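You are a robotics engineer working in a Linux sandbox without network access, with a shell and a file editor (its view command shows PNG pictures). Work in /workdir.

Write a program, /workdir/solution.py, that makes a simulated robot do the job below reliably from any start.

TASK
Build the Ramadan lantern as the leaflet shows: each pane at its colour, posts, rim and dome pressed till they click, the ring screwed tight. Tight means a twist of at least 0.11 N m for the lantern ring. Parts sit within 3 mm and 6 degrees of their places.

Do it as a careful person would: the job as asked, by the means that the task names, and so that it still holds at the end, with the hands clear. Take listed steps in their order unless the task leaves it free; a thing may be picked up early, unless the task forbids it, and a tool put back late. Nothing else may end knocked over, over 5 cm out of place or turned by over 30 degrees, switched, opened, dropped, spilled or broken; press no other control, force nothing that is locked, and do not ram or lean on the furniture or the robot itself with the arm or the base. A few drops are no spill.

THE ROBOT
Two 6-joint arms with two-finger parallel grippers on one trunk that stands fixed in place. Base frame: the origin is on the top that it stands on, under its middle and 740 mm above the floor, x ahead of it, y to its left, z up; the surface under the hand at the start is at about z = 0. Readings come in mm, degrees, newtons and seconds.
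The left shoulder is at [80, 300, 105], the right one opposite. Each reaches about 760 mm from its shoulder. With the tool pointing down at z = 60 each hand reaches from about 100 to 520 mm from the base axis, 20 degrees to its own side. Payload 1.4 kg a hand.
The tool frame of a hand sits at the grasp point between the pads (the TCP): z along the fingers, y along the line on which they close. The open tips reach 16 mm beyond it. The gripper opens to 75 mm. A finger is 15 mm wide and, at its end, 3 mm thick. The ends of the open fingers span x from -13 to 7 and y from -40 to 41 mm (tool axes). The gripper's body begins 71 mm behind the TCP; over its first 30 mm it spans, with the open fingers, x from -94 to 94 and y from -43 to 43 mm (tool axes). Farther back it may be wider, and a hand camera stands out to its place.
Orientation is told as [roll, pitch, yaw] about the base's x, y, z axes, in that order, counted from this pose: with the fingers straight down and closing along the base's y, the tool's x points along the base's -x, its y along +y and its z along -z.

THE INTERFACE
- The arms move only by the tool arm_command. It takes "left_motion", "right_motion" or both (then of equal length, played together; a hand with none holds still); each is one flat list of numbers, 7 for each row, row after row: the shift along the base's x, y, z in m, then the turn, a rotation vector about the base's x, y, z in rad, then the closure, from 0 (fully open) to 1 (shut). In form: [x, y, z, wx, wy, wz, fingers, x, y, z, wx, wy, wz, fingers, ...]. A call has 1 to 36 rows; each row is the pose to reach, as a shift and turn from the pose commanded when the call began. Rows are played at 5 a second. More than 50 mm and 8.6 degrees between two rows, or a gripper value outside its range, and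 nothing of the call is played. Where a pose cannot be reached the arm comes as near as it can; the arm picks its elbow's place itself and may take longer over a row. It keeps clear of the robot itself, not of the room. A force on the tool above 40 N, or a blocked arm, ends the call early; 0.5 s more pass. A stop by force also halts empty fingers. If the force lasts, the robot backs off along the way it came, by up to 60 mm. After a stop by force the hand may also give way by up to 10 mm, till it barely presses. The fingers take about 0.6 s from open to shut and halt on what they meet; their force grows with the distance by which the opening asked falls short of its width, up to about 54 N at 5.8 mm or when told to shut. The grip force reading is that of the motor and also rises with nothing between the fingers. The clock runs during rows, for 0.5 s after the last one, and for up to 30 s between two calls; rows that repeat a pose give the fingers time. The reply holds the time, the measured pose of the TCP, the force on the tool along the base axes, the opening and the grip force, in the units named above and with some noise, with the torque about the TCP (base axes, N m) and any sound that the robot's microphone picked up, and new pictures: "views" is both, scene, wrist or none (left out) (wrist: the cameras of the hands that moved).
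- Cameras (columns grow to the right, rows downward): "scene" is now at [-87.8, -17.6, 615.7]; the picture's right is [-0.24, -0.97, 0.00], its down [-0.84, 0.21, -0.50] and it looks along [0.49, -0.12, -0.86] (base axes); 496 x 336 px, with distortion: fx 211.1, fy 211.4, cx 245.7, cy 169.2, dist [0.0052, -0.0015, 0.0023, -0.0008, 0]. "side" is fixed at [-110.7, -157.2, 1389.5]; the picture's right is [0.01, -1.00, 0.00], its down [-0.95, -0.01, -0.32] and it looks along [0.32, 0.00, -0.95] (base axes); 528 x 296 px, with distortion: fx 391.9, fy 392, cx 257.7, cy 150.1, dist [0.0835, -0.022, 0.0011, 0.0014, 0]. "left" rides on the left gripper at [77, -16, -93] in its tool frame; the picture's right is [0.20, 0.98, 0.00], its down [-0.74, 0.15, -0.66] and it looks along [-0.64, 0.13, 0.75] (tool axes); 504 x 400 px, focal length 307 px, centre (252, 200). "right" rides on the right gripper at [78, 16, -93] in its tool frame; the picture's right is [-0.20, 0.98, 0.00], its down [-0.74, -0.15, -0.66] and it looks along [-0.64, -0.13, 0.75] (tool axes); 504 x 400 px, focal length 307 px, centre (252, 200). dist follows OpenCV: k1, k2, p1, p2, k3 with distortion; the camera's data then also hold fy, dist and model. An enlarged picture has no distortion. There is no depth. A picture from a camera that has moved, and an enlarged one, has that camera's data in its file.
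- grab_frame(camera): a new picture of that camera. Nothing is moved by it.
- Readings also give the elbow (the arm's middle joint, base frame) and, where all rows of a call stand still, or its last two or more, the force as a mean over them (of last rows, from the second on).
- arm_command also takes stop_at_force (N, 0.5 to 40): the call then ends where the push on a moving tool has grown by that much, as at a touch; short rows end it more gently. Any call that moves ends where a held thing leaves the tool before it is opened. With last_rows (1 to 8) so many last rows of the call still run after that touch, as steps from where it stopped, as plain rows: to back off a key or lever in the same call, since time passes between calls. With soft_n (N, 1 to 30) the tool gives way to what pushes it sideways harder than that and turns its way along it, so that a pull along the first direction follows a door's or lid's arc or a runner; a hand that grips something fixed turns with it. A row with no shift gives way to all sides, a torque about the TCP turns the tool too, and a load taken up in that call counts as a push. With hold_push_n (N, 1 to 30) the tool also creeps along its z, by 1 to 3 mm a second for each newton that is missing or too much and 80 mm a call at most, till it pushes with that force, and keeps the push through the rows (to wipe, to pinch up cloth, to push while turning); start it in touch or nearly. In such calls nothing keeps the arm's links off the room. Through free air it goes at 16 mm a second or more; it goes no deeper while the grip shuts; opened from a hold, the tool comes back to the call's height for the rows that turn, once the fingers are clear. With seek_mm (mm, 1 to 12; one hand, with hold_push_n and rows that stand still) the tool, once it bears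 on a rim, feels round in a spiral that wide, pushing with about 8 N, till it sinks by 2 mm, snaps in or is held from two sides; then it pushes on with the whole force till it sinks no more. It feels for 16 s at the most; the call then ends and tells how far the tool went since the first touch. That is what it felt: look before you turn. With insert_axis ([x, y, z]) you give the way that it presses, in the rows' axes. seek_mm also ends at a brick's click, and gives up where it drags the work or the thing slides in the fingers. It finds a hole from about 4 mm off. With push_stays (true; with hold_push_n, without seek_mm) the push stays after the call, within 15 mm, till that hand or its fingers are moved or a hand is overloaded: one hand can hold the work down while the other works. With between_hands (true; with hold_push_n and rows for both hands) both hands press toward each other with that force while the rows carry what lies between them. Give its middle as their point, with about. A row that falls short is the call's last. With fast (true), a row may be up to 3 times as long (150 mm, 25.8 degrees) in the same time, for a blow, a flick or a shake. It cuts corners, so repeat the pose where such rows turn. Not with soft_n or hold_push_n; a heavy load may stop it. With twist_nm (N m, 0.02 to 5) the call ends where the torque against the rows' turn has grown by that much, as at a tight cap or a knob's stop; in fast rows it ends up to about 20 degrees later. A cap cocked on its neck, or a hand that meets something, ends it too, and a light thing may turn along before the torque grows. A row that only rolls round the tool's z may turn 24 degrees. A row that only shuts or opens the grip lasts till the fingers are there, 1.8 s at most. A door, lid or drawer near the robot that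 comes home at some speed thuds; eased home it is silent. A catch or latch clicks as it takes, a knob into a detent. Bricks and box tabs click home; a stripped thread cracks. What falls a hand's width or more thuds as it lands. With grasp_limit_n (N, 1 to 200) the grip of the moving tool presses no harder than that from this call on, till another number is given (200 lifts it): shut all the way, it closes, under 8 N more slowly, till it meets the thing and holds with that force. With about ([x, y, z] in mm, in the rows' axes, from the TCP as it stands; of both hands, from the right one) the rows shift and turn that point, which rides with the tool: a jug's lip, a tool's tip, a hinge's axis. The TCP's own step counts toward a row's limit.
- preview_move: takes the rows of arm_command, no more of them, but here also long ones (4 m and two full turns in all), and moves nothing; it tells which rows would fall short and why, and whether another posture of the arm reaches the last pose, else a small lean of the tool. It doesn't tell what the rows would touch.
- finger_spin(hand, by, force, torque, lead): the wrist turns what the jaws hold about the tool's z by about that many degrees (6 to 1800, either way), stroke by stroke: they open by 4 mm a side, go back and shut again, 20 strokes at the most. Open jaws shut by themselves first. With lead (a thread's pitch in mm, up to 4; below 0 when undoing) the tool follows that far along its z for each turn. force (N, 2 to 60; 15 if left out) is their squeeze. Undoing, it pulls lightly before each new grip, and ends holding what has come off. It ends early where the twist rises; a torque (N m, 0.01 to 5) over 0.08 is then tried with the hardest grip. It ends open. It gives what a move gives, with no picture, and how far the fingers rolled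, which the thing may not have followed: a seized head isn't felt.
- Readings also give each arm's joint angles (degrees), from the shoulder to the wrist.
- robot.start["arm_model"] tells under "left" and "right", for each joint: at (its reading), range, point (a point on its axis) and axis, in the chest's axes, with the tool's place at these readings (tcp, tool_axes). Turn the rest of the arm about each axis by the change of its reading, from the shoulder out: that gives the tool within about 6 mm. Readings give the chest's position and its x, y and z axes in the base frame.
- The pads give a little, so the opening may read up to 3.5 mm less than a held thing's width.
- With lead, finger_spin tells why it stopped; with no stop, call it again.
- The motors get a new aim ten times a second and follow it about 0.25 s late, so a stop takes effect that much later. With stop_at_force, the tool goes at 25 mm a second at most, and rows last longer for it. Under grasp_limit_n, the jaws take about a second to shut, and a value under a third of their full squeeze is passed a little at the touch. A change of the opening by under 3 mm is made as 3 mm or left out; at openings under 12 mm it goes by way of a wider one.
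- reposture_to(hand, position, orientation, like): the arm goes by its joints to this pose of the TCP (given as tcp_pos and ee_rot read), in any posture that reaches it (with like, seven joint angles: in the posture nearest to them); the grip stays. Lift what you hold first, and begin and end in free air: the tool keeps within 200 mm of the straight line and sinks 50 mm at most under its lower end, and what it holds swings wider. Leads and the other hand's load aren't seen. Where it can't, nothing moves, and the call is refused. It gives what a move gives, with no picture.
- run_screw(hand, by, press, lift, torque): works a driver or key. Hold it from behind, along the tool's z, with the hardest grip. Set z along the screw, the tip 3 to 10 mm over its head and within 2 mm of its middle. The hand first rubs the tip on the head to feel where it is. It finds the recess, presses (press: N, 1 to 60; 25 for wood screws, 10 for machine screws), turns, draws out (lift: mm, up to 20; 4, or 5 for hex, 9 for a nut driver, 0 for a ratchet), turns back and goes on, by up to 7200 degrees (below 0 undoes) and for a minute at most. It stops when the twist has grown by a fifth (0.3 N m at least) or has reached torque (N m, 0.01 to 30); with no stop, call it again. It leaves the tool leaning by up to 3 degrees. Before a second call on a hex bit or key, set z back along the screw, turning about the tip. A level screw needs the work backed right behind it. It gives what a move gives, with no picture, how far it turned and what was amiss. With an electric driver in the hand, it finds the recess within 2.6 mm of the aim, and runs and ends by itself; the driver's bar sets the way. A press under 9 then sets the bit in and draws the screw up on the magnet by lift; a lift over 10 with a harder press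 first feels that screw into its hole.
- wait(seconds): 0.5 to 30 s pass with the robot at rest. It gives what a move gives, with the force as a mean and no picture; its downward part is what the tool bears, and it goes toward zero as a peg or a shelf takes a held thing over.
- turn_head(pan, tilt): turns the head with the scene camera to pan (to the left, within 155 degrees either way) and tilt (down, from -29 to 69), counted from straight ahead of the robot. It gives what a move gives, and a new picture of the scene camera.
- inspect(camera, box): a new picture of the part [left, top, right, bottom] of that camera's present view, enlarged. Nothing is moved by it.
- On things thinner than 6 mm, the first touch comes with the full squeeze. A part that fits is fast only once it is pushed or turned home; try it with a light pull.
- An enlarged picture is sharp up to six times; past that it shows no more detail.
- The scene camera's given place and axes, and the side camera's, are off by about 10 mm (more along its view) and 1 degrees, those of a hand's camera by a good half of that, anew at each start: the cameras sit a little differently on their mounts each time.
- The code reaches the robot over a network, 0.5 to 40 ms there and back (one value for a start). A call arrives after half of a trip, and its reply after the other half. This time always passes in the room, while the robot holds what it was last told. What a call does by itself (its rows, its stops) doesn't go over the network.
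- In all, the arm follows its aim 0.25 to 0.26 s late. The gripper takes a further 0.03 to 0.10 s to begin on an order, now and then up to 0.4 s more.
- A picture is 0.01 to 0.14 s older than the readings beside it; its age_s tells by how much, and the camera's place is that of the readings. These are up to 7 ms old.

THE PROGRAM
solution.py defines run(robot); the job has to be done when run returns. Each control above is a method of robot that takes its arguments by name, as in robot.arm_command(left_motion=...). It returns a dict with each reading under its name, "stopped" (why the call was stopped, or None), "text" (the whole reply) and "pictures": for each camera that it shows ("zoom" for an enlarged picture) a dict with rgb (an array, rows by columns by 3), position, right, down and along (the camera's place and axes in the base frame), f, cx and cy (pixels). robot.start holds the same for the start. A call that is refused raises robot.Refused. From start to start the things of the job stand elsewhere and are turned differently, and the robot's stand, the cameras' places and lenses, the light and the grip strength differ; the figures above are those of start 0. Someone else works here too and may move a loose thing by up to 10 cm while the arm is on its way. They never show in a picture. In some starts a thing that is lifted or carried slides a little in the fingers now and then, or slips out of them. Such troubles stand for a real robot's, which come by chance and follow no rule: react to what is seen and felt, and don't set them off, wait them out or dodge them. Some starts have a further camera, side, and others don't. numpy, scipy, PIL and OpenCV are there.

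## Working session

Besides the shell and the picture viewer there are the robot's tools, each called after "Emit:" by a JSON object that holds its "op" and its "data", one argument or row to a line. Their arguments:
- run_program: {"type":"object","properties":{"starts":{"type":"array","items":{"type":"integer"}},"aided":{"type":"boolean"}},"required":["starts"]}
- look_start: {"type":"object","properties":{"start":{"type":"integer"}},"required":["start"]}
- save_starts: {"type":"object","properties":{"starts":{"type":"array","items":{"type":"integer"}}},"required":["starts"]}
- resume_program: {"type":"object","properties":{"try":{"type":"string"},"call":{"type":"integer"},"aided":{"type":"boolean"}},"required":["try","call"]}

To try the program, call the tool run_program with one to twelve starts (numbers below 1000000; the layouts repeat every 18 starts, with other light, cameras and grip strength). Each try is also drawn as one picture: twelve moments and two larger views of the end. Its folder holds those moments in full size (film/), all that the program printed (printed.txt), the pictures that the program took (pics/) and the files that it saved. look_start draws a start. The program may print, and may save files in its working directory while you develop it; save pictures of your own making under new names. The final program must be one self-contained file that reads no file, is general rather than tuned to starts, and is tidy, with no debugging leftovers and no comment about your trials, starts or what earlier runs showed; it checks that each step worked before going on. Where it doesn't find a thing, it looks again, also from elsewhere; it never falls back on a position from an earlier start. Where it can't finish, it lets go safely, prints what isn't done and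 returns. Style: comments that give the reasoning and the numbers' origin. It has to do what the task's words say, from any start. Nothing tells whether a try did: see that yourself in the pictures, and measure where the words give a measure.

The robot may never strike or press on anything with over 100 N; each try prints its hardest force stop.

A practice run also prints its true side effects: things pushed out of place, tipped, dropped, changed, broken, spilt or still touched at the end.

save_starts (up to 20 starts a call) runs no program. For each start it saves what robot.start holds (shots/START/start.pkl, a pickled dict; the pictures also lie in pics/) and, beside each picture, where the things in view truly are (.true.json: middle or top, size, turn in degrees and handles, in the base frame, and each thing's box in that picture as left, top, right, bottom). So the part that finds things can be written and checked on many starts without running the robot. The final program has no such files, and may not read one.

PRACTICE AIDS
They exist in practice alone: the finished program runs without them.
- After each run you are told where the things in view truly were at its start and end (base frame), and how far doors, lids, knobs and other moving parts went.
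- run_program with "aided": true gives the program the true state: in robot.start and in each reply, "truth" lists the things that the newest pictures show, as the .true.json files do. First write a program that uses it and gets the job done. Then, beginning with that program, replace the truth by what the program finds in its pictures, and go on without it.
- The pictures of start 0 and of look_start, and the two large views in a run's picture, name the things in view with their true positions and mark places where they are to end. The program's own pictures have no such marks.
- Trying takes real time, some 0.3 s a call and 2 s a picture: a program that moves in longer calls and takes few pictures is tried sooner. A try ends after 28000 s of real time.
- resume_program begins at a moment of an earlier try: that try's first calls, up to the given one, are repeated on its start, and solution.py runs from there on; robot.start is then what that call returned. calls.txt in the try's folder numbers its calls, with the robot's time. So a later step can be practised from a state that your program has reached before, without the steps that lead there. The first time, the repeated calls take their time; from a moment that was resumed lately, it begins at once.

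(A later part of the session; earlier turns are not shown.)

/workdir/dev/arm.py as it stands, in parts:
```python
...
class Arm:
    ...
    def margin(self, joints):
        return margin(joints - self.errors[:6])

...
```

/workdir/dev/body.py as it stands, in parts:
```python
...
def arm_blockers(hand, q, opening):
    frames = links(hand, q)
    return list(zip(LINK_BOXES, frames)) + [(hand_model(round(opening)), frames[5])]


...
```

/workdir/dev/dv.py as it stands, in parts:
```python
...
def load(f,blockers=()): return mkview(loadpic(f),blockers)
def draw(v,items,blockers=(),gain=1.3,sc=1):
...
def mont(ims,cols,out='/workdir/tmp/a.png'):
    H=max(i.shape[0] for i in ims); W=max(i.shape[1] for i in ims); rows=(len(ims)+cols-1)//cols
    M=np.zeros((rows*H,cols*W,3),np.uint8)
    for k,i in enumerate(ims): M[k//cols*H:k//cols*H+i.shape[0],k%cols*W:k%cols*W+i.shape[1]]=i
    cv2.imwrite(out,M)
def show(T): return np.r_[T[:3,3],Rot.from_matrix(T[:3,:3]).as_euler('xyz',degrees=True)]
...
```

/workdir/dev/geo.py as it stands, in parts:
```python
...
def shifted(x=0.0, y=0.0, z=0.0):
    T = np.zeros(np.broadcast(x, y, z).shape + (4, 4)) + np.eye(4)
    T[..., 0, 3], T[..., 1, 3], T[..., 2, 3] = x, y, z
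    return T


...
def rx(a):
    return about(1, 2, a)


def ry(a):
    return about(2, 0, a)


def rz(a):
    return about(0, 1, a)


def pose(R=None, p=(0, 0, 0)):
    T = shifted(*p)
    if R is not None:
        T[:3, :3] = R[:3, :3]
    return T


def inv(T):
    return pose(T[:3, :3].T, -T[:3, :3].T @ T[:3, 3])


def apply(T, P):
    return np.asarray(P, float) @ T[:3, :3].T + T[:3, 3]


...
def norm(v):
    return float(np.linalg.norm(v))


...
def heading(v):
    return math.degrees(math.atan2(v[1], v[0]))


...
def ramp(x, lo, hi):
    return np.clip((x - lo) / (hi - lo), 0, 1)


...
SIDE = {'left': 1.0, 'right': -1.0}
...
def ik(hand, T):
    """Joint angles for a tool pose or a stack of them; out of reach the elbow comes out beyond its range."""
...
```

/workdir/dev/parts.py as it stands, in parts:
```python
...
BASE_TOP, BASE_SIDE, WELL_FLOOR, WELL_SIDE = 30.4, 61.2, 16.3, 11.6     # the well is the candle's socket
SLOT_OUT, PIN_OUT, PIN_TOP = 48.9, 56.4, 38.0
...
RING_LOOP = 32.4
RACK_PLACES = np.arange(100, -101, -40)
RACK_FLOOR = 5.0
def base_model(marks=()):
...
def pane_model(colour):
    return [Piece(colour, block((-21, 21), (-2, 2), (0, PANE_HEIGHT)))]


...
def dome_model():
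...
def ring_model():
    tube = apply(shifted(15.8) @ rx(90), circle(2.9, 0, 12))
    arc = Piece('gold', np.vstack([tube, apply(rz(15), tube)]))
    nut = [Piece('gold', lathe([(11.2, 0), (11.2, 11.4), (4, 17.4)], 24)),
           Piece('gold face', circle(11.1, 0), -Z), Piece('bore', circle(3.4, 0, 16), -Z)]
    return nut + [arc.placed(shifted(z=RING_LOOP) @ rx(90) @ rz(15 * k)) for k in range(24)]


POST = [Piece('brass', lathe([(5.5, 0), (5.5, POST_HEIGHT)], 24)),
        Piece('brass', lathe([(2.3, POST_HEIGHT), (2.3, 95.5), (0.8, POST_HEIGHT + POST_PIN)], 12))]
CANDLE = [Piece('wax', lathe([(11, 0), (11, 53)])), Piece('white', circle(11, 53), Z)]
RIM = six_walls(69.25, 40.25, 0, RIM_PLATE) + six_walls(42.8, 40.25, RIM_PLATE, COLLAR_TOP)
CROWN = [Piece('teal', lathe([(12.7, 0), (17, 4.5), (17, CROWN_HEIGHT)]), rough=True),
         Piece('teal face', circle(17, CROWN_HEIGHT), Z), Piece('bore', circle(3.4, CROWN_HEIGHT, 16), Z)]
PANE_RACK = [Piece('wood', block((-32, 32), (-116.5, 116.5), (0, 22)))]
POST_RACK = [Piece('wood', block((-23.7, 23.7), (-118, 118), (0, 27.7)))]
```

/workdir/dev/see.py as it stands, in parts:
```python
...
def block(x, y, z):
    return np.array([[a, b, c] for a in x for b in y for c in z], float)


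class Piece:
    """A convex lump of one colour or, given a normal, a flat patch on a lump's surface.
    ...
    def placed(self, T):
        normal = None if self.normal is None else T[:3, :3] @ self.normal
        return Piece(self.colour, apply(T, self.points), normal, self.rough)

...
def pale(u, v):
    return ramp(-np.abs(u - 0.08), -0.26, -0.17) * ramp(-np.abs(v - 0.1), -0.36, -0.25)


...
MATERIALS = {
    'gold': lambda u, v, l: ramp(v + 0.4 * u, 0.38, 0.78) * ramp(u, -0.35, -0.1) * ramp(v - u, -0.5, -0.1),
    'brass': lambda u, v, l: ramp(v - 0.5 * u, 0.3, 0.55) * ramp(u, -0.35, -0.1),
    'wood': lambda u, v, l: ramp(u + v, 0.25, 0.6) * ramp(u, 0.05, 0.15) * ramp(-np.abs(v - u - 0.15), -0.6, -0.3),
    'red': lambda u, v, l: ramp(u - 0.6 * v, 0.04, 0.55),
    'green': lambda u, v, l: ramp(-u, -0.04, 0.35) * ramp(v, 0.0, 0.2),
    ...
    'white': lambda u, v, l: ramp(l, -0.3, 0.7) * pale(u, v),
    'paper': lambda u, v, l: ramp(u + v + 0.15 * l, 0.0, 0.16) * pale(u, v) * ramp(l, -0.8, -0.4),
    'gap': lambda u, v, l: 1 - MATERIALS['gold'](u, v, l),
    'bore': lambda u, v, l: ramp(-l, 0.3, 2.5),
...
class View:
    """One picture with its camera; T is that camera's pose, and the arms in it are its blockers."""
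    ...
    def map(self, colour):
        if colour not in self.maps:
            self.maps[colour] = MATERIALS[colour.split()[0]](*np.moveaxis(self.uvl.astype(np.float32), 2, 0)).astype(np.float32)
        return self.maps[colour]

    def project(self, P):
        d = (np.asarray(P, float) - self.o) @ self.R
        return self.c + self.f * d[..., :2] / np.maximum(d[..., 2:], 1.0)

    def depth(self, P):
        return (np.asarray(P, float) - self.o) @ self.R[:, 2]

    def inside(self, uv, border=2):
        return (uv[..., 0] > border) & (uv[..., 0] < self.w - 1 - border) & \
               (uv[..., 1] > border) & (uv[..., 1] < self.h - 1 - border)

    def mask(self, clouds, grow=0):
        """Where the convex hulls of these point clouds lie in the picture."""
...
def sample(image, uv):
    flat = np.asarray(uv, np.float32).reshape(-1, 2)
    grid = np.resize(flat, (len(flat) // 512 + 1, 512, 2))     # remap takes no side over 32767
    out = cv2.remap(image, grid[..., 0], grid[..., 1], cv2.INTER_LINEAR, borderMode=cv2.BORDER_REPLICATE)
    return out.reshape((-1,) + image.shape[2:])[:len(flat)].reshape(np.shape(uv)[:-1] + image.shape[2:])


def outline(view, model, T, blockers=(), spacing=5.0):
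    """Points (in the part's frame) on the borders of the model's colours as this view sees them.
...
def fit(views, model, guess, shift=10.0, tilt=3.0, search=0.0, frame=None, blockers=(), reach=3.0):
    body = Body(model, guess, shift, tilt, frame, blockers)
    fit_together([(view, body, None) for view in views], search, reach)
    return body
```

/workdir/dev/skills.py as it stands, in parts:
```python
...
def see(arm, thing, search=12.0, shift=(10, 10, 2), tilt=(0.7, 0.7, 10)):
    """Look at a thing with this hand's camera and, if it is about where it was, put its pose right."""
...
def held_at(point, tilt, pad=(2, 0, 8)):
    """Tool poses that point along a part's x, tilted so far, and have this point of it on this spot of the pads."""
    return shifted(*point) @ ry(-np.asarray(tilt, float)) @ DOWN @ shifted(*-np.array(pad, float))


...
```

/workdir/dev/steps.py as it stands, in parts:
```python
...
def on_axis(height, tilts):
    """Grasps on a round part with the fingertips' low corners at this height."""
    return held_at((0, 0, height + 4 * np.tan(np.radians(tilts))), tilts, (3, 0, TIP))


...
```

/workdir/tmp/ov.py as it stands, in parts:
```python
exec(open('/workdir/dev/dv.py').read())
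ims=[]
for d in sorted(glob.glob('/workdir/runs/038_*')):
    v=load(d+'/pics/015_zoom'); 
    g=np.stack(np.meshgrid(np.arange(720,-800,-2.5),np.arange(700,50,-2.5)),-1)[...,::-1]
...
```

View /workdir/tmp/a.png

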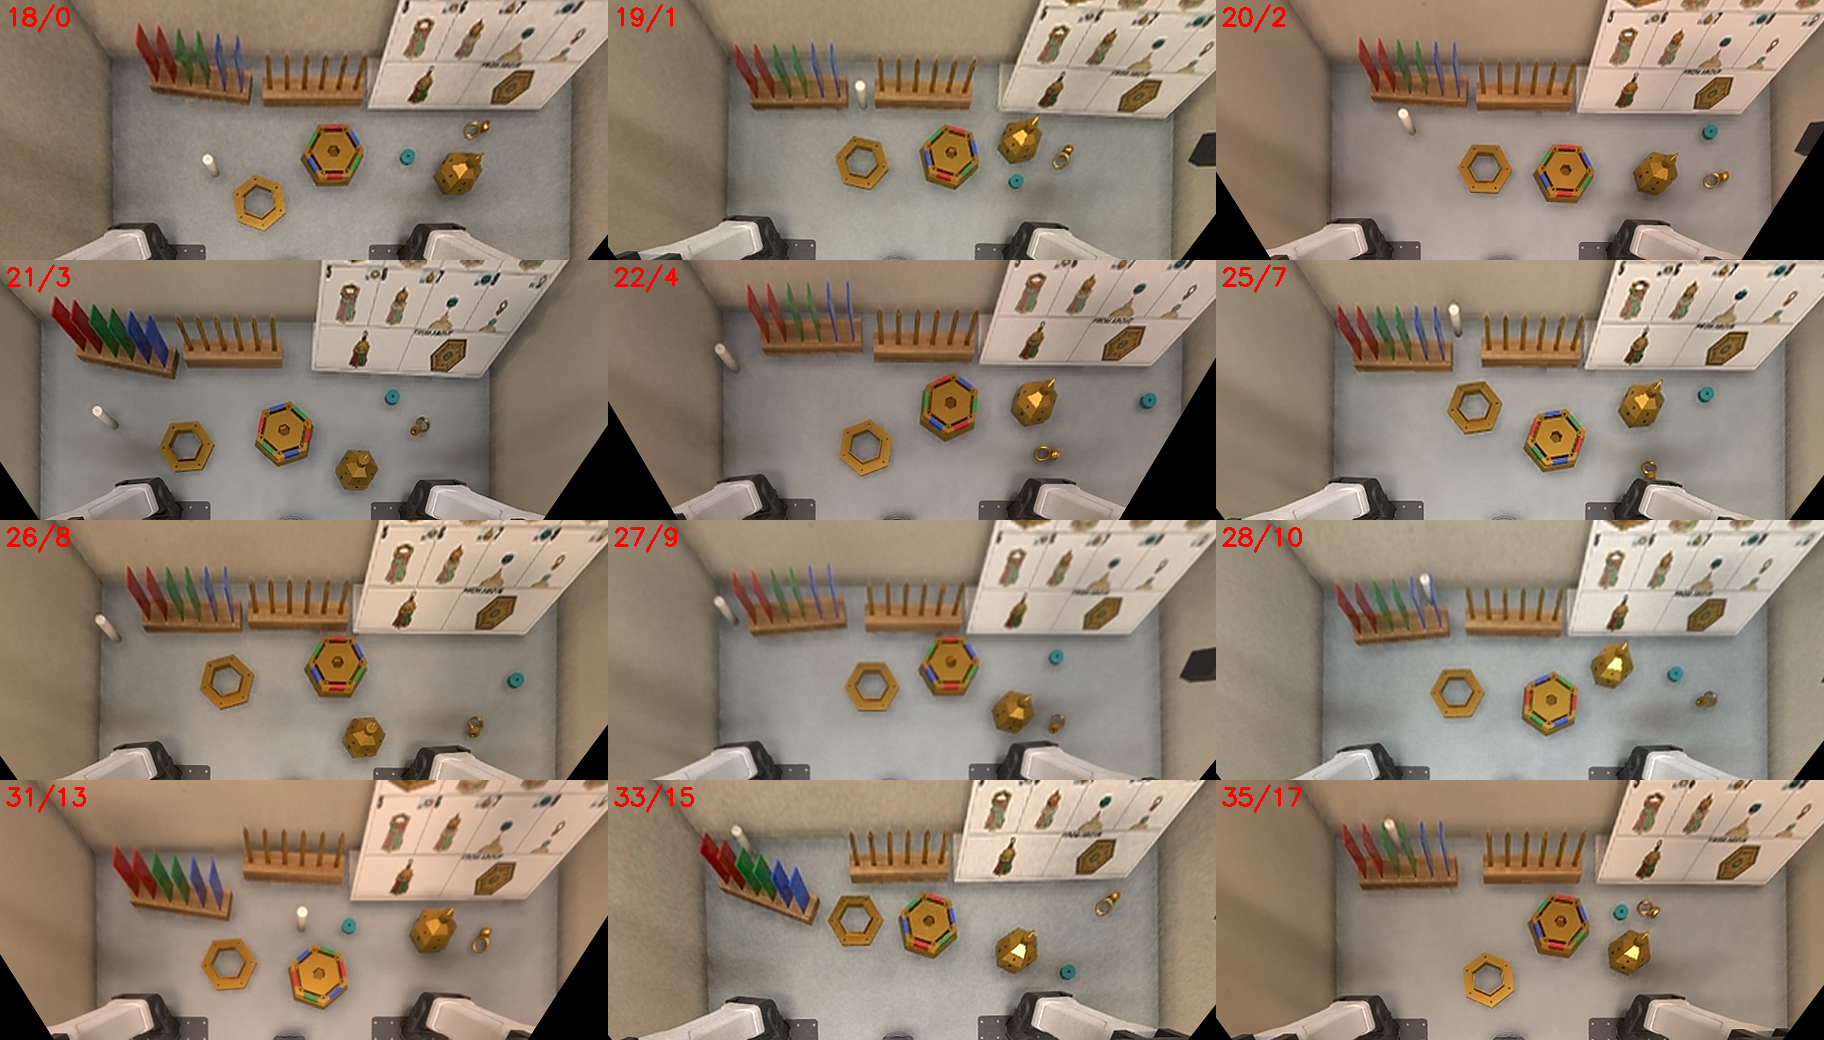

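```bash
cd /workdir && cat > tmp/ov2.py <<'E'
exec(open('/workdir/dev/dv.py').read())
ims=[]
for d in sorted(glob.glob('/workdir/runs/038_*')):
    v=load(d+'/pics/015_zoom'); u=v.uvl.astype(np.float32)[50:290]
    w=cv2.GaussianBlur(u[...,0]+u[...,1],(0,0),1)
    im=cv2.applyColorMap(np.clip((w+0.15)/0.6*255,0,255).astype(np.uint8),cv2.COLORMAP_TURBO)
    cv2.putText(im,d[-2:],(5,25),0,.8,(0,0,0),2); ims.append(im)
mont(ims,3)
E
python3 tmp/ov2.py
```

```text
(no output)
```

View /workdir/tmp/a.png

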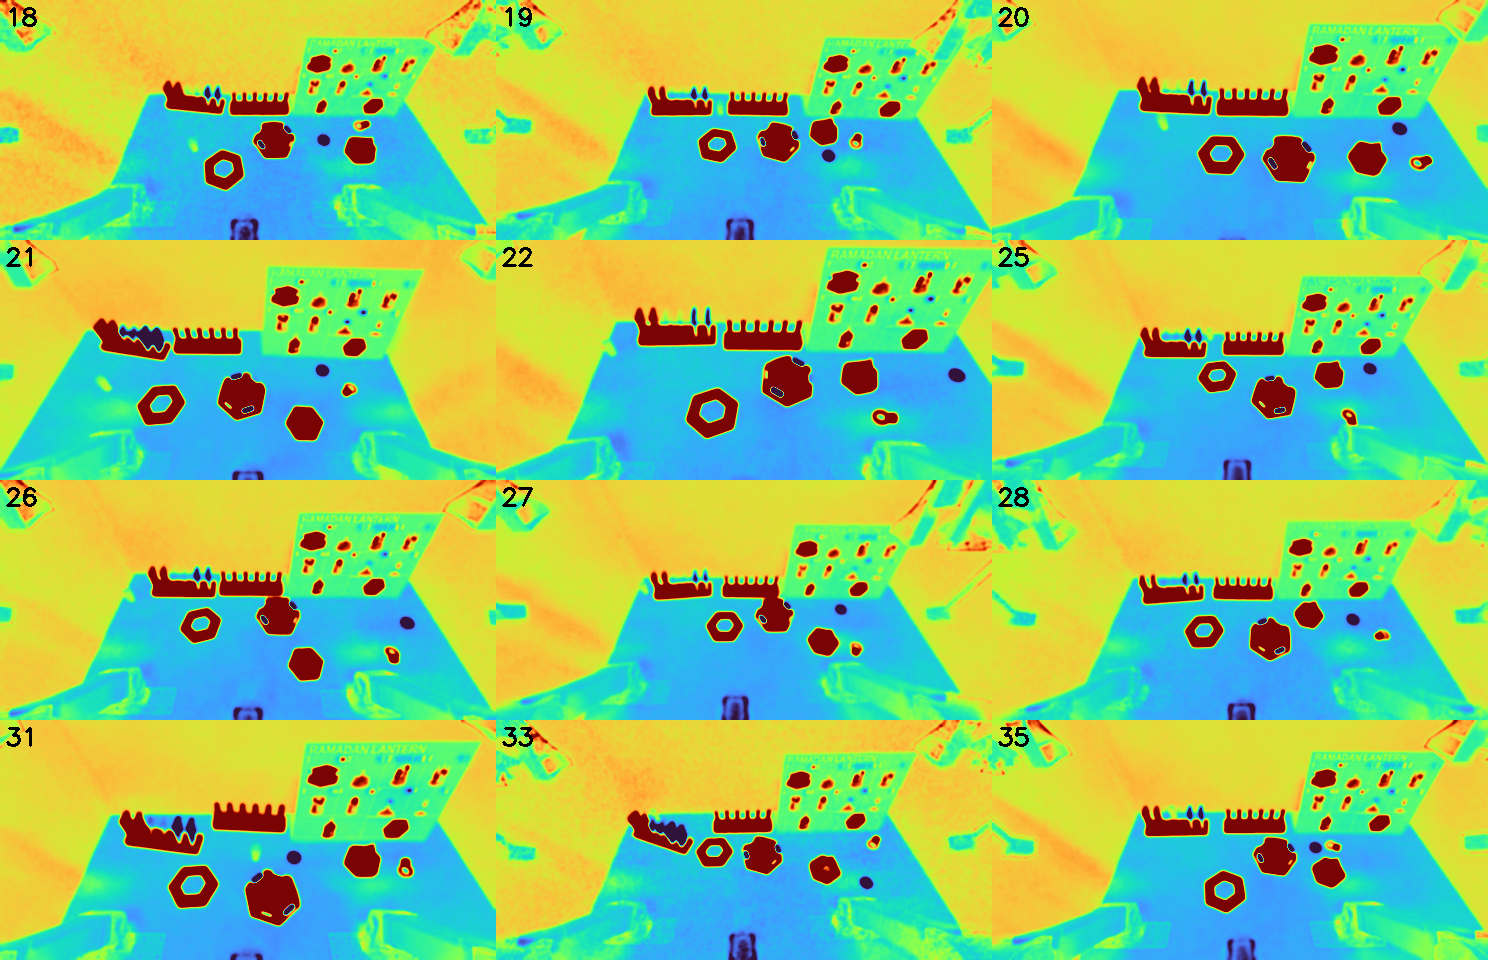

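```bash
cd /workdir && python3 - <<'E'
import re
p='dev/see.py'; s=open(p).read()
s=s.replace("""    'paper': lambda u, v, l: ramp(u + v + 0.15 * l, 0.0, 0.16) * pale(u, v) * ramp(l, -0.8, -0.4),
""","""    'paper': lambda u, v, l: ramp(u + v, 0.03, 0.1) * ramp(-u - v, -0.21, -0.14),
    'glass': lambda u, v, l: np.max([MATERIALS[colour](u, v, l) for colour in ('red', 'green', 'blue')], 0),
    'painted': lambda u, v, l: np.maximum(MATERIALS['gold'](u, v, l), MATERIALS['glass'](u, v, l)),
""")
open(p,'w').write(s)
E
cat > dev/find.py <<'E'


# ---------------------------------------------------------------- finding things on the table

TABLE = block(np.arange(90, 560, 4), np.arange(-780, 720, 4), (0,))


class Pattern:
    """A model in one of the ways that it rests on the table. It looks the same again after a turn by period."""

    def __init__(self, model, rest=np.eye(4), period=360.0):
        points = apply(rest, np.vstack([q.points for q in model]))
        middle = (points.min(0) + points.max(0)) / 2
        self.model, self.rest, self.height = model, shifted(-middle[0], -middle[1], -points[:, 2].min()) @ rest, np.ptp(points[:, 2])
        self.radius = np.linalg.norm(points[:, :2] - middle[:2], axis=1).max()
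        self.blur = np.clip(self.radius / 20, 2.0, 5.0)
        self.yaws = np.linspace(0, period, math.ceil(np.radians(period) * self.radius / (2.5 * self.blur)), endpoint=False)

    @functools.lru_cache(None)
    def probes(self, slope, yaw):
        """Points just inside and outside its outline, and their colours, for an eye that looks along x and so far down."""
        eye = shifted(z=self.height / 2) @ ry(90 + slope) @ rz(-90) @ shifted(z=-600)
        scale = min(1.5, 140 / math.hypot(self.radius, self.height / 2))
        view = View({'rgb': np.zeros((8, 8, 3)), 'f': 600 * scale, 'cx': 160, 'cy': 160}, eye)
        view.h = view.w = 320
        T = rz(yaw) @ self.rest
        spots, n, colours = outline(view, self.model, T)
        some = np.linspace(0, len(spots) - 1, min(len(spots), 60)).astype(int)
        spots, out = apply(T, spots[some]), self.blur * n[some] @ view.R[:, :2].T
        return np.stack([spots - out, spots + 1.4 * out]), colours[some]

    def search(self, view, spots, blockers):
        """The best score (0 to 1) at each of these spots of the table, and the yaw that gives it."""
        scores, yaws = np.zeros((2, len(spots)))
        middle = spots + Z * self.height / 2
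        shown = np.flatnonzero(view.inside(view.project(middle)) & (view.depth(middle) > 80))
        if not len(shown):
            return scores, yaws
        k = view.f / np.median(view.depth(middle[shown]))
        free = 1 - view.mask([apply(T, q.points) for model, T in view.blockers + blockers for q in model], k).astype(np.float32)
        free[[0, -1]] = free[:, [0, -1]] = 0
        around = cv2.blur(view.map(self.model[0].colour) * free, (int(1.5 * min(self.radius, 60) * k) + 1,) * 2)
        shown = shown[sample(around, view.project(middle[shown])) > 0.12]
        ray = middle[shown] - view.o
        bearing = np.degrees(np.arctan2(ray[:, 1], ray[:, 0]))
        slopes = 12 * np.round(np.degrees(np.arctan2(-ray[:, 2], np.hypot(*ray.T[:2]))) / 12)
        maps = {c: np.dstack([cv2.GaussianBlur(view.map(c), (0, 0), 0.6 * self.blur * k), free]) for c in {q.colour for q in self.model}}
        for slope in np.unique(slopes):
            group = shown[slopes == slope]
            frames = (inv(view.T) @ shifted(*spots[group].T) @ rz(bearing[slopes == slope]))[:, :3].astype(np.float32)
            for yaw in self.yaws:
                points, colours = self.probes(slope, yaw)
                total, seen = 0, 0.25 * len(colours) + 1      # so a thing that is mostly hidden scores low
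                for c in set(colours):
                    P = points[:, colours == c].reshape(-1, 3).T.astype(np.float32)
                    d = frames[:, :, :3] @ P + frames[:, :, 3:]
                    uv = np.stack([view.c[i] + view.f * d[:, i] / np.maximum(d[:, 2], 1) for i in (0, 1)], -1)
                    inner, outer = np.split(sample(maps[c], uv), 2, axis=1)
                    weight = inner[..., 1] * outer[..., 1]
                    total, seen = total + np.sum(weight * np.clip(inner[..., 0] - outer[..., 0], -0.3, 1), 1), seen + weight.sum(1)
                better = total / seen > scores[group]
                scores[group[better]], yaws[group[better]] = (total / seen)[better], (bearing[slopes == slope] + yaw)[better]
        return scores, yaws


def candidates(views, patterns, spots, blockers, count=3):
    """The poses at which the patterns match these views best, with their scores, best first."""
    found = []
    for pattern in patterns:
        near = spots[np.all(spots[:, :2] % (4 if pattern.blur < 4 else 8) < 4, 1)]
        scores, yaws = np.array([pattern.search(view, near, blockers) for view in views]).transpose(1, 0, 2)
        yaws, scores = yaws[scores.argmax(0), np.arange(len(near))], scores.max(0)
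        for _ in range(count):
            k = np.argmax(scores)
            found.append((scores[k], shifted(*near[k]) @ rz(yaws[k]) @ pattern.rest))
            scores[np.linalg.norm(near - near[k], axis=1) < max(25, 0.6 * pattern.radius)] = 0
    return [(score, T) for score, T in sorted(found, key=lambda f: -f[0])[:count] if score > 0.1]
E
cat > tmp/f1.py <<'E'
exec(open('/workdir/dev/dv.py').read()); exec(compile(open('/workdir/dev/find.py').read(),'find','exec'))
HIGH=np.array([0,-30,52,85,0,0.])
bl=[b for h in SIDE for b in arm_blockers(h,HIGH,75)]
def rack(model,part,): return model+[q.placed(shifted(0,y,RACK_FLOOR)) for y in RACK_PLACES for q in part]
def leaf(W=412,H=294,D=118): return [Piece('paper',[(x+t,y,z) for y in (-W/2,W/2) for x,z in ((0,0),(D,H)) for t in (0,1)])]
P=dict(leaflet=Pattern(leaf(),period=1e-3),base=Pattern([Piece('painted',q.points) for q in base_model()],period=60),panes=Pattern(rack(PANE_RACK,pane_model('glass')),period=180),posts=Pattern(rack(POST_RACK,POST),period=180),
  dome=Pattern(dome_model()[:4],period=60),rim=Pattern(RIM,period=60),crown=Pattern([Piece('teal',CROWN[0].points)],period=1),ring=Pattern(ring_model(),rx(-102)),candle=Pattern(CANDLE,period=1))
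ims=[]
for d in sorted(glob.glob('/workdir/runs/038_*')):
    if len(sys.argv)>1 and d[-2:] not in sys.argv[1:]: continue
    views=[load(d+'/pics/%03d_zoom'%k,bl) for k in range(5,13)]; ov=load(d+'/pics/015_zoom',bl)
    blockers=[]; print(d[-2:])
    for n,p in P.items():
        if n=='leaflet': continue
        t=time.time(); C=candidates(views,[p],TABLE,blockers); t=time.time()-t
        T=C[0][1]; F=fit([v for v in views if v.inside(v.project(T[:3,3]))],p.model,T,(10,10,3),(1,1,8),0,pose(p=T[:3,3]),blockers,reach=5)
        print('  %-7s %.1fs'%(n,t),' | '.join('%.2f %4.0f %4.0f'%(s,*T[:2,3]) for s,T in C),' fit %.2f %d'%(F.share,F.count),show(F.T).round())
        blockers.append((p.model,F.T))
E
python3 tmp/f1.py 35 28 25
```

```text
25
  base    0.7s 0.62  242 -124 | 0.37  306   68 | 0.27  322 -364  fit 0.79 71 [ 241. -124.    1.   -0.   -0.  -20.]
  panes   0.6s 0.47  458  248 | 0.36  458  328 | 0.26  450  168  fit 0.87 316 [ 453.  246.   -2.   -1.   -0. -180.]
  posts   0.6s 0.61  458  -64 | 0.52  458   16 | 0.38  450 -144  fit 0.95 261 [454. -64.   1.  -0.   0.  -0.]
  dome    0.3s 0.51  326 -332 | 0.30  314   84 | 0.18  318 -300  fit 0.90 264 [ 325. -333.   -2.   -0.    1.  -26.]
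  rim     0.2s 0.64  330   72 | 0.21  274  148 | 0.20  282   -8  fit 0.92 234 [329.  73.  -1.  -0.   0.  38.]
  crown   0.1s 0.58  358 -496 | 0.17  558 -452  fit 0.66 46 [ 358. -497.    0.   -0.   -0.  -48.]
  ring    0.6s 0.21  492 -571 | 0.17  436 -525 | 0.17  491 -548  fit 0.26 61 [ 491. -574.   14. -102.   -0.   47.]
  candle  0.2s 0.31  522  116 | 0.15  558 -332 | 0.12  454 -348  fit 0.66 27 [521. 115.  -0.   0.  -0.  11.]
28
  base    0.7s 0.51  234 -112 | 0.27  242  112 | 0.24  322 -292  fit 0.88 89 [ 236. -112.   -3.   -0.    1.   -6.]
  panes   0.4s 0.41  426  248 | 0.39  418  328 | 0.24  442  176  fit 0.76 313 [ 431.  253.   -6.    0.   -1. -175.]
  posts   0.3s 0.52  434  -24 | 0.42  434   56 | 0.34  434 -104  fit 0.95 420 [439. -24.  -9.  -1.   0.  -1.]
  dome    0.2s 0.43  322 -256 | 0.40  262  120 | 0.22  466 -476  fit 0.75 145 [ 325. -261.   -2.   -0.   -0.   19.]
  rim     0.2s 0.61  266  116 | 0.15  490 -480 | 0.14  174  120  fit 0.81 108 [267. 116.  -3.   0.   1.  31.]
  crown   0.1s 0.58  310 -424 | 0.20  546 -276 | 0.17  538 -396  fit 0.79 57 [ 310. -422.    0.   -0.   -0.  -47.]
  ring    0.2s 0.45  235 -483 | 0.22  470 -493 | 0.20  434 -283  fit 0.78 209 [ 239. -480.   13. -102.   -0. -159.]
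  candle  0.2s 0.33  498  180 | 0.16  538 -280 | 0.14  542 -248  fit 0.83 24 [498. 181.   0.   0.   0.  17.]
35
  base    0.6s 0.60  326 -136 | 0.32  234 -308 | 0.29  182   32  fit 1.00 154 [ 326. -134.    0.   -0.   -0.   20.]
  panes   0.5s 0.54  458  232 | 0.38  458  312 | 0.30  458  152  fit 0.84 302 [ 460.  234.   -1.   -1.   -0. -178.]
  posts   0.4s 0.49  466  -72 | 0.41  466    8 | 0.33  458 -144  fit 0.96 264 [463. -68.   1.  -0.  -0.   0.]
  dome    0.2s 0.52  258 -304 | 0.38  194   24 | 0.22  190   56  fit 0.93 164 [ 259. -304.   -2.    0.   -0.    6.]
  rim     0.1s 0.68  198   40 | 0.22  134  -24 | 0.13  518 -560  fit 0.85 129 [201.  40.  -1.  -0.   1.   7.]
  crown   0.1s 0.59  362 -288  fit 0.72 52 [ 363. -288.    0.    0.   -0.  -34.]
  ring    0.2s 0.53  367 -379 | 0.20  452 -552 | 0.19  503 -572  fit 0.65 387 [ 359. -374.   12. -102.    0.  -37.]
  candle  0.2s 0.22  534  260 | 0.13  430  344 | 0.12  446 -584  fit 0.90 26 [533. 262.   0.   0.  -0.  23.]
```

```bash
cd /workdir && python3 - <<'E'
p='dev/see.py'; s=open(p).read()
s=s.replace("""    'glass':""","""    'wall': lambda u, v, l: ramp(u + v, 0.13, 0.19) * ramp(-u - v, -0.5, -0.4),
    'table': lambda u, v, l: ramp(-np.abs(u + v - 0.02), -0.15, -0.09) * pale(u, v),
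    'glass':""")
open(p,'w').write(s)
E
cat >> dev/find.py <<'E'


def find_wall(views, outward, offsets):
    """How far along this axis the table's grey meets a wall's colour."""
    line = offsets[:, None, None] * outward + np.arange(-800, 800, 10)[:, None] * np.cross(Z, outward)
    scores = 0
    for view in views:
        table, wall, beyond = (sample(view.map(colour), view.project(line + d * outward))
                               for colour, d in (('table', -4), ('wall', 4), ('wall', 16)))
        scores = scores + np.sum(table * np.minimum(wall, beyond) * view.inside(view.project(line)) * (line[..., 0] > 0), 1)
    return offsets[np.argmax(scores)], scores.max(), np.sort(scores[np.abs(offsets - offsets[np.argmax(scores)]) > 25])[-1]
E
cat > tmp/f2.py <<'E'
src=open('/workdir/tmp/f1.py').read().split('ims=[]')[0]; exec(src)
ims=[]
for d in sorted(glob.glob('/workdir/runs/038_*')):
    views=[load(d+'/pics/%03d_zoom'%k,bl) for k in range(5,13)]; ov=load(d+'/pics/015_zoom',bl); o2=load(d+'/pics/013_zoom',bl)
    W=[find_wall(views,a,np.arange(*r,2.)) for a,r in ((X,(400,700)),(Y,(330,850)),(-Y,(330,850)))]
    p=P['leaflet']; t=time.time(); C=candidates([ov],[p],TABLE,[]); t=time.time()-t
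    T=shifted(*C[0][1][:3,3])
    out=[]
    for dims in ((412,294,118),(400,294,118),(424,294,118),(412,280,112),(412,305,122),(412,294,100)):
        F=fit([o2],leaf(*dims),T,(15,15,1),(.3,.3,3),20,reach=10); F=fit([o2],leaf(*dims),F.T,(15,15,1),(.3,.3,3),reach=6); out.append('%.2f'%F.share)
        if len(out)==1: F0=F
    print(d[-2:],np.array(W).round().tolist(),'%.1fs'%t,' | '.join('%.2f %4.0f %4.0f %3.0f'%(s,*T[:2,3],heading(T[:,0])) for s,T in C[:2]),show(F0.T).round(),out)
    ims.append(draw(o2,[(leaf(),F0.T)]))
mont(ims[:6],3)
E
python3 tmp/f2.py
```

```text
18 [[554.0, 47.0, 5.0], [440.0, 68.0, 2.0], [708.0, 60.0, 3.0]] 0.0s 0.12  367 -265 -31 | 0.11  473 -367 -34 [ 398. -267.    0.    0.    0.   -0.] ['0.28', '0.28', '0.26', '0.19', '0.25', '0.21']
19 [[544.0, 32.0, 7.0], [422.0, 74.0, 2.0], [692.0, 35.0, 4.0]] 0.0s 0.11  307 -451 -50 | 0.10  444 -247 -25 [ 327. -436.    0.    0.    0.   -0.] ['0.17', '0.24', '0.21', '0.19', '0.33', '0.14']
20 [[540.0, 39.0, 7.0], [434.0, 80.0, 1.0], [666.0, 46.0, 3.0]] 0.0s 0.11  390 -266 -30 | 0.10  504 -376 -33 [ 419. -266.    0.    0.    0.   -0.] ['0.46', '0.47', '0.44', '0.24', '0.45', '0.42']
21 [[548.0, 46.0, 7.0], [620.0, 43.0, 3.0], [506.0, 48.0, 3.0]] 0.0s 0.18  436 -231 -24 | 0.15  391  -71  -9 [ 418. -214.   -0.    0.    0.   -3.] ['0.38', '0.38', '0.38', '0.32', '0.39', '0.33']
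22 [[568.0, 38.0, 4.0], [434.0, 67.0, 3.0], [716.0, 24.0, 4.0]] 0.0s 0.12  473 -367 -34 | 0.11  415 -471 -44 [ 439. -339.   -0.    0.    0.   -1.] ['0.46', '0.43', '0.49', '0.45', '0.46', '0.50']
25 [[550.0, 45.0, 7.0], [428.0, 79.0, 1.0], [706.0, 49.0, 3.0]] 0.0s 0.11  416 -312 -32 [ 389. -307.   -0.    0.    0.   -0.] ['0.30', '0.30', '0.30', '0.28', '0.37', '0.28']
26 [[544.0, 51.0, 9.0], [470.0, 65.0, 3.0], [672.0, 51.0, 2.0]] 0.0s 0.13  464 -337 -32 | 0.11  358 -243 -29 [ 457. -357.    0.    0.   -0.   -1.] ['0.10', '0.29', '0.09', '0.57', '0.10', '0.08']
27 [[536.0, 53.0, 7.0], [444.0, 65.0, 4.0], [662.0, 60.0, 3.0]] 0.0s 0.14  327 -391 -44 | 0.14  407 -282 -30 [ 361. -402.    0.   -0.    0.   -1.] ['0.29', '0.27', '0.34', '0.12', '0.35', '0.11']
28 [[530.0, 53.0, 7.0], [456.0, 69.0, 2.0], [662.0, 45.0, 3.0]] 0.0s 0.11  398 -267 -29 [ 365. -251.   -0.   -0.   -0.    1.] ['0.28', '0.30', '0.29', '0.29', '0.22', '0.27']
31 [[522.0, 48.0, 7.0], [480.0, 67.0, 1.0], [674.0, 30.0, 3.0]] 0.0s 0.12  440 -328 -32 | 0.10  342 -235 -29 [ 401. -332.   -0.    0.    0.    0.] ['0.46', '0.44', '0.43', '0.45', '0.45', '0.41']
33 [[558.0, 31.0, 3.0], [476.0, 44.0, 4.0], [658.0, 52.0, 3.0]] 0.0s 0.15  502 -323 -29 | 0.11  373 -222 -26 [ 506. -338.    0.    0.   -0.   -1.] ['0.11', '0.38', '0.14', '0.11', '0.09', '0.14']
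35 [[558.0, 51.0, 5.0], [422.0, 89.0, 1.0], [708.0, 61.0, 3.0]] 0.0s 0.10  416 -312 -32 [ 402. -297.   -0.   -0.   -0.   -1.] ['0.29', '0.27', '0.28', '0.25', '0.35', '0.28']
```

View /workdir/tmp/a.png

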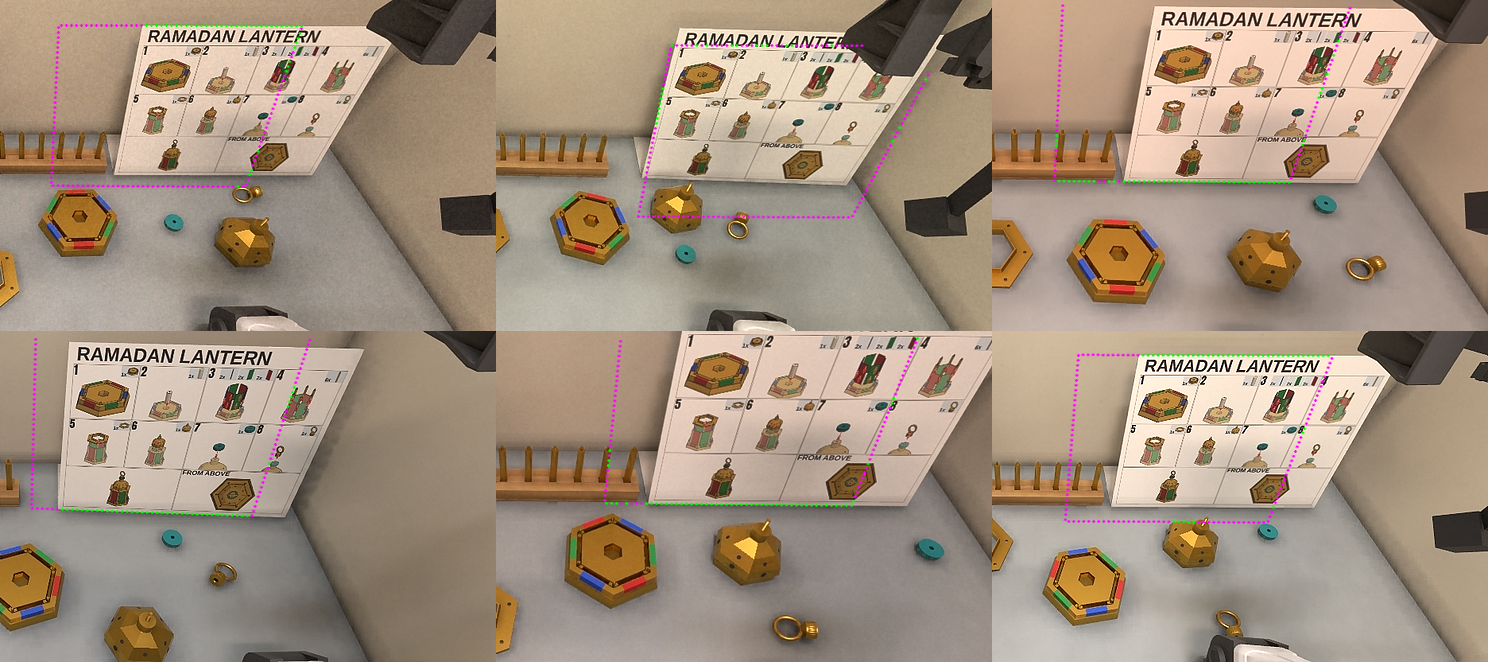

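```bash
cd /workdir && sed -i 's|np.clip(self.radius / 20, 2.0, 5.0)|np.clip(self.radius / 24, 2.0, 10.0)|' dev/find.py && sed -i 's/Pattern(leaf(),period=1e-3)/Pattern(leaf())/' tmp/f1.py && sed -i 's/T=shifted(\*C\[0\]\[1\]\[:3,3\])/T=C[0][1]/; s/np.array(W).round().tolist(),//' tmp/f2.py && python3 tmp/f2.py
```

```text
18 0.6s 0.36  407 -400  -7 | 0.24  494 -680  42 [ 407. -403.   -0.    0.    0.   -7.] ['0.39', '0.38', '0.42', '0.40', '0.31', '0.45']
19 0.4s 0.31  375 -455  -1 | 0.24  460 -717  39 [ 367. -449.   -0.    0.   -0.   -2.] ['0.35', '0.37', '0.34', '0.40', '0.31', '0.49']
20 0.4s 0.30  415 -392  -0 | 0.25  487 -641  44 [ 418. -395.    0.    0.   -0.   -0.] ['0.57', '0.50', '0.55', '0.57', '0.57', '0.66']
21 0.3s 0.44  375 -260  -4 | 0.31  613 -383 -179 [ 373. -261.    0.   -0.   -0.   -3.] ['0.53', '0.52', '0.57', '0.49', '0.56', '0.56']
22 0.4s 0.36  423 -409  -7 | 0.23  470 -664  42 [ 426. -413.    0.    0.   -0.   -7.] ['0.39', '0.38', '0.40', '0.39', '0.39', '0.45']
25 0.4s 0.35  391 -398  -2 | 0.25  494 -680  42 [ 388. -403.    0.   -0.   -0.   -0.] ['0.44', '0.43', '0.42', '0.45', '0.40', '0.50']
26 0.3s 0.38  399 -363  -5 | 0.25  613 -519 173 [ 385. -366.   -0.   -0.   -0.   -0.] ['0.43', '0.43', '0.45', '0.73', '0.44', '0.46']
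27 0.4s 0.33  589 -416 173 | 0.26  429 -358 174 [ 599. -404.   -0.    0.    0.  179.] ['0.40', '0.37', '0.41', '0.36', '0.36', '0.42']
28 0.4s 0.39  367 -352   0 | 0.36  613 -366 -178 [ 365. -357.    0.    0.   -0.    1.] ['0.48', '0.47', '0.44', '0.49', '0.43', '0.61']
31 0.3s 0.38  383 -354  -5 | 0.24  613 -496 -180 [ 380. -354.    0.   -0.   -0.   -8.] ['0.28', '0.55', '0.42', '0.27', '0.28', '0.38']
33 0.3s 0.39  415 -341  -3 | 0.21  431 -474   1 [ 412. -349.    0.   -0.   -0.    2.] ['0.47', '0.44', '0.48', '0.46', '0.46', '0.50']
35 0.3s 0.31  415 -429  -3 | 0.24  502 -704  42 [ 401. -430.   -0.   -0.   -0.   -1.] ['0.39', '0.37', '0.38', '0.43', '0.44', '0.47']
```

View /workdir/tmp/a.png

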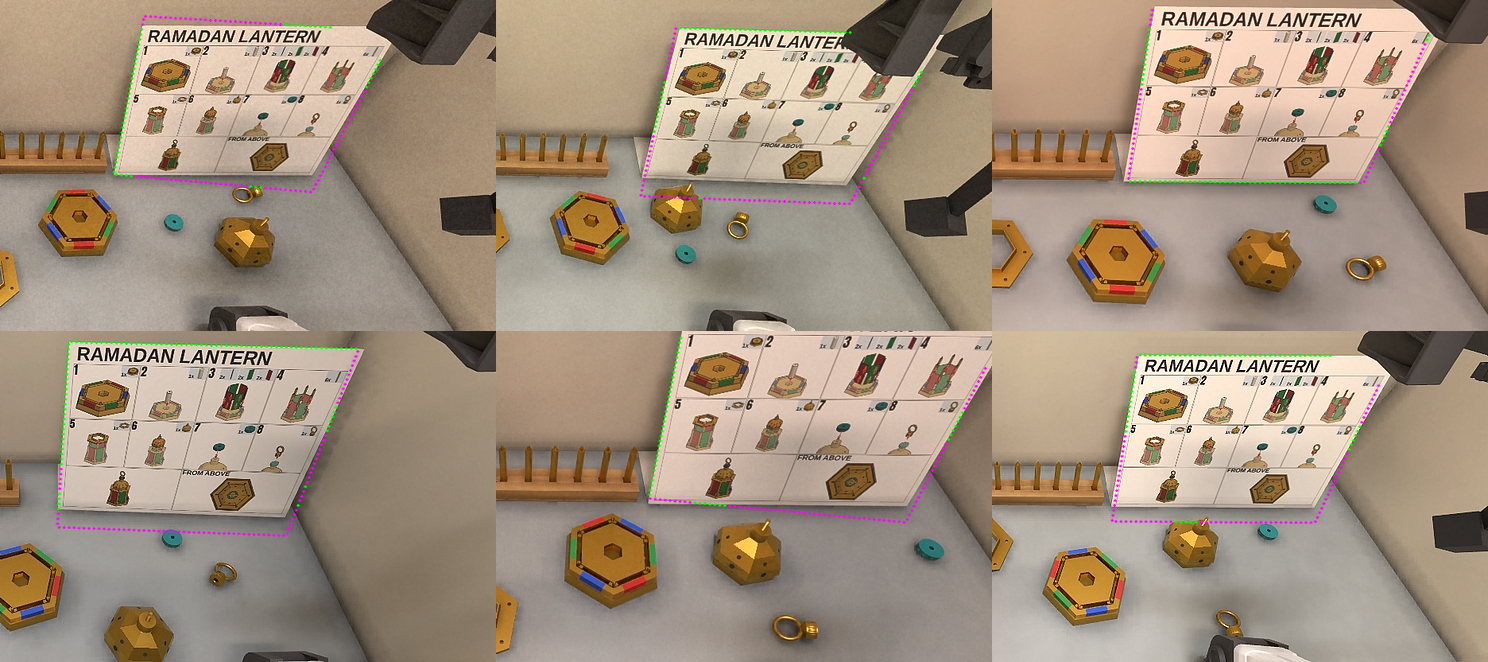

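```bash
cd /workdir && cat > tmp/f3.py <<'E'
src=open('/workdir/tmp/f1.py').read().split('ims=[]')[0]; exec(src)
V=[(d[-2:],load(d+'/pics/015_zoom',bl),load(d+'/pics/013_zoom',bl)) for d in sorted(glob.glob('/workdir/runs/038_*'))]
for dims in ((420,287,77),(420,292,70),(420,294,60),(420,294,80),(414,290,77),(426,290,77)):
    p=Pattern(leaf(*dims)); o=[]
    for n,ov,o2 in V:
        C=candidates([ov],[p],TABLE,[]); 
        F=fit([o2],p.model,C[0][1],(15,15,3),(1,1,3),reach=12)
        o.append((C[0][0],C[1][0],F.share,*F.T[:2,3],heading(F.T[:,0])))
    o=np.array(o); print(dims,o[:,:3].mean(0),o[:,2].min(),(o[:,0]-o[:,1]).min())
    if dims==(420,287,77): print(o.T.round(2))
E
python3 tmp/f3.py
```

```text
(420, 287, 77) [0.47 0.26 0.91] 0.632768361581921 0.13478846848011017
[[   0.42    0.45    0.48    0.58    0.43    0.45    0.43    0.53    0.53    0.38    0.49    0.43]
 [   0.24    0.23    0.26    0.29    0.24    0.25    0.26    0.28    0.3     0.25    0.28    0.23]
 [   0.64    1.      0.98    1.      1.      0.96    0.86    0.93    0.99    0.63    0.98    1.  ]
 [ 440.29  413.49  422.05  409.46  435.44  433.05  426.07  418.99  410.54  398.58  455.78  441.59]
 [-415.59 -462.82 -390.68 -267.09 -418.82 -413.95 -375.63 -382.77 -367.19 -368.58 -357.74 -438.89]
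 [  -4.58   -2.3     0.73   -2.4    -1.76   -2.42   -5.09    1.11   -0.05   -2.44   -1.93   -1.47]]
(420, 292, 70) [0.47 0.27 0.93] 0.6271186440677966 0.14557760953903198
(420, 294, 60) [0.45 0.27 0.92] 0.6271186440677966 0.12107256054878235
(420, 294, 80) [0.49 0.26 0.95] 0.6818181818181818 0.16773679852485657
(414, 290, 77) [0.47 0.26 0.89] 0.5970149253731343 0.14425885677337646
(426, 290, 77) [0.48 0.26 0.95] 0.702247191011236 0.16596786677837372
```

```bash
cd /workdir && cat > tmp/g1.py <<'E'
exec(open('/workdir/dev/dv.py').read()); exec(open('/workdir/dev/steps.py').read())
xs=np.arange(160,341,20); ys=np.arange(120,-121,-20); yaws=np.arange(0,60,5)
B=shifted(xs[:,None,None],ys[None,:,None])@rz(yaws)
def least_tilt(hand,seat,alike,G,tilts,hov,need=6):
    T=B[...,None,None,:,:]@(seat@alike)[:,None]@G
    m=np.minimum(margin(ik(hand,T)),margin(ik(hand,shifted(z=hov)@T))).max(-2)
    return np.where(m>need,tilts,99).min(-1)
t=np.arange(15,56,5.); 
pane=np.max([least_tilt('left',rz(60*k+30)@shifted(SLOT_OUT,0,WELL_FLOOR)@rz(90),rz([0,180]),held_at((0,0,90),t),t,30) for k in range(6)],0)
t=np.arange(10,46,5.); A=rz(np.arange(0,360,15))
pl,pr=[np.array([least_tilt(h,rz(60*k)@shifted(PIN_OUT,0,BASE_TOP),A,on_axis(90,t),t,15) for k in range(6)]) for h in SIDE]
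t=np.arange(20,61,5.)
dome=least_tilt('right',shifted(z=126.4),A,on_axis(63,t),t,20); crown=least_tilt('right',shifted(z=203),A,on_axis(2.5,t),t,30)
def span(hand,G,z):
    ok=margin(ik(hand,B[...,0,None,:,:]@shifted(z=z)@rz(np.arange(0,360,5))@G))>4
    return ok.sum(-1)*5
print('x  '+' '.join('%20d'%y for y in ys[::2]))
r1=span('right',rz(90)@held_at((0,0,6),75,(2.5,0,12.5)),224); r2=span('right',held_at((0,0,RING_LOOP),60,(0,0,10)),215)
for i in range(len(xs))[::-1]:
    print(xs[i],' '.join('%2d/%2d %2d %2d %2d %3d %3d'%(pane[i,j].min(),np.median(pane[i,j]),np.minimum(pl,pr).max(0)[i,j].min(),dome[i,j,0],crown[i,j,0],r1[i,j],r2[i,j]) for j in range(0,len(ys),2)))
for x,y in ((200,-20),(240,-20),(240,20),(280,40),(200,-60)):
    i,j=list(xs).index(x),list(ys).index(y); print(x,y,pane[i,j],'bearing',round(heading((x-60,y-300))%60),pl[:,i,j,0],pr[:,i,j,0])
E
python3 tmp/g1.py
```

```text
x                   120                   80                   40                    0                  -40                  -80                 -120
340 15/59 10 35 40 135 115 15/64 15 30 35 135 120 25/72 15 30 35 135 125 30/99 15 25 30 130 130 40/99 15 25 30 130 130 50/99 15 20 25 130 125 99/99 10 20 25 120 120
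320 15/15 10 35 40 135 120 15/25 10 30 35 135 125 20/99 15 25 30 130 130 25/99 15 25 30 130 125 35/99 15 25 25 125 125 45/99 10 20 25 125 125 99/99 10 20 25 120 120
300 15/15 10 35 35 135 120 15/20 10 30 35 130 120 15/64 10 25 30 135 125 25/99 10 25 30 130 125 30/99 10 20 25 130 120 45/99 10 20 25 120 120 50/99 10 20 25 115 120
280 15/15 10 30 35 130 120 15/15 10 30 30 135 125 15/25 10 25 30 130 130 20/72 10 25 30 130 125 30/99 10 20 25 125 125 35/99 10 20 25 115 115 50/99 10 20 25 115 115
260 15/15 10 30 35 135 125 15/15 10 25 30 130 130 15/20 10 25 30 135 125 20/67 10 20 25 125 125 25/99 10 20 25 120 120 35/99 10 20 25 120 120 45/99 10 20 25 110 110
240 15/15 10 30 35 135 125 15/15 10 25 30 135 125 15/15 10 25 30 130 130 15/64 10 20 25 125 125 25/74 10 20 25 120 120 30/99 10 20 25 115 115 45/99 10 20 25 105 105
220 15/15 10 30 35 135 125 15/15 10 25 30 130 130 15/15 10 25 30 125 125 15/59 10 20 25 125 120 20/99 10 20 25 120 120 30/99 10 20 25 110 110 40/99 10 20 25  95 100
200 15/15 10 30 35 135 125 15/15 10 25 30 135 125 15/15 10 25 30 130 125 15/20 10 20 25 125 125 20/67 10 20 25 115 115 30/99 10 20 25 100 110 40/99 10 20 30  90  90
180 15/15 10 30 30 135 125 15/15 10 25 30 130 130 15/15 10 20 25 125 125 15/17 10 20 25 120 120 20/69 10 20 25 115 115 30/99 10 20 25 100 105 35/99 10 25 30  80  85
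160 15/57 10 25 30 135 125 15/15 10 25 30 135 125 15/15 10 20 25 125 125 15/15 10 20 25 120 120 15/64 10 20 25 110 110 25/99 10 20 25  95 100 35/99 10 25 30  75  80
200 -20 [20. 25. 99. 99. 99. 99. 99. 99. 30. 20. 15. 15.] bearing 54 [10. 10. 10. 10. 10. 15.] [10. 10. 10. 10. 10. 10.]
240 -20 [20. 25. 30. 99. 99. 99. 99. 99. 99. 99. 25. 20.] bearing 59 [10. 10. 10. 10. 10. 15.] [10. 10. 10. 10. 10. 10.]
240 20 [15. 15. 15. 20. 99. 99. 99. 99. 99. 99. 20. 15.] bearing 3 [10. 10. 10. 10. 10. 10.] [10. 15. 10. 10. 10. 10.]
280 40 [20. 15. 15. 15. 20. 25. 99. 99. 99. 99. 99. 25.] bearing 10 [10. 10. 10. 10. 10. 10.] [15. 20. 15. 10. 10. 10.]
200 -60 [35. 99. 99. 99. 99. 99. 99. 99. 40. 30. 25. 25.] bearing 51 [15. 10. 10. 10. 15. 15.] [10. 10. 10. 10. 10. 10.]
```

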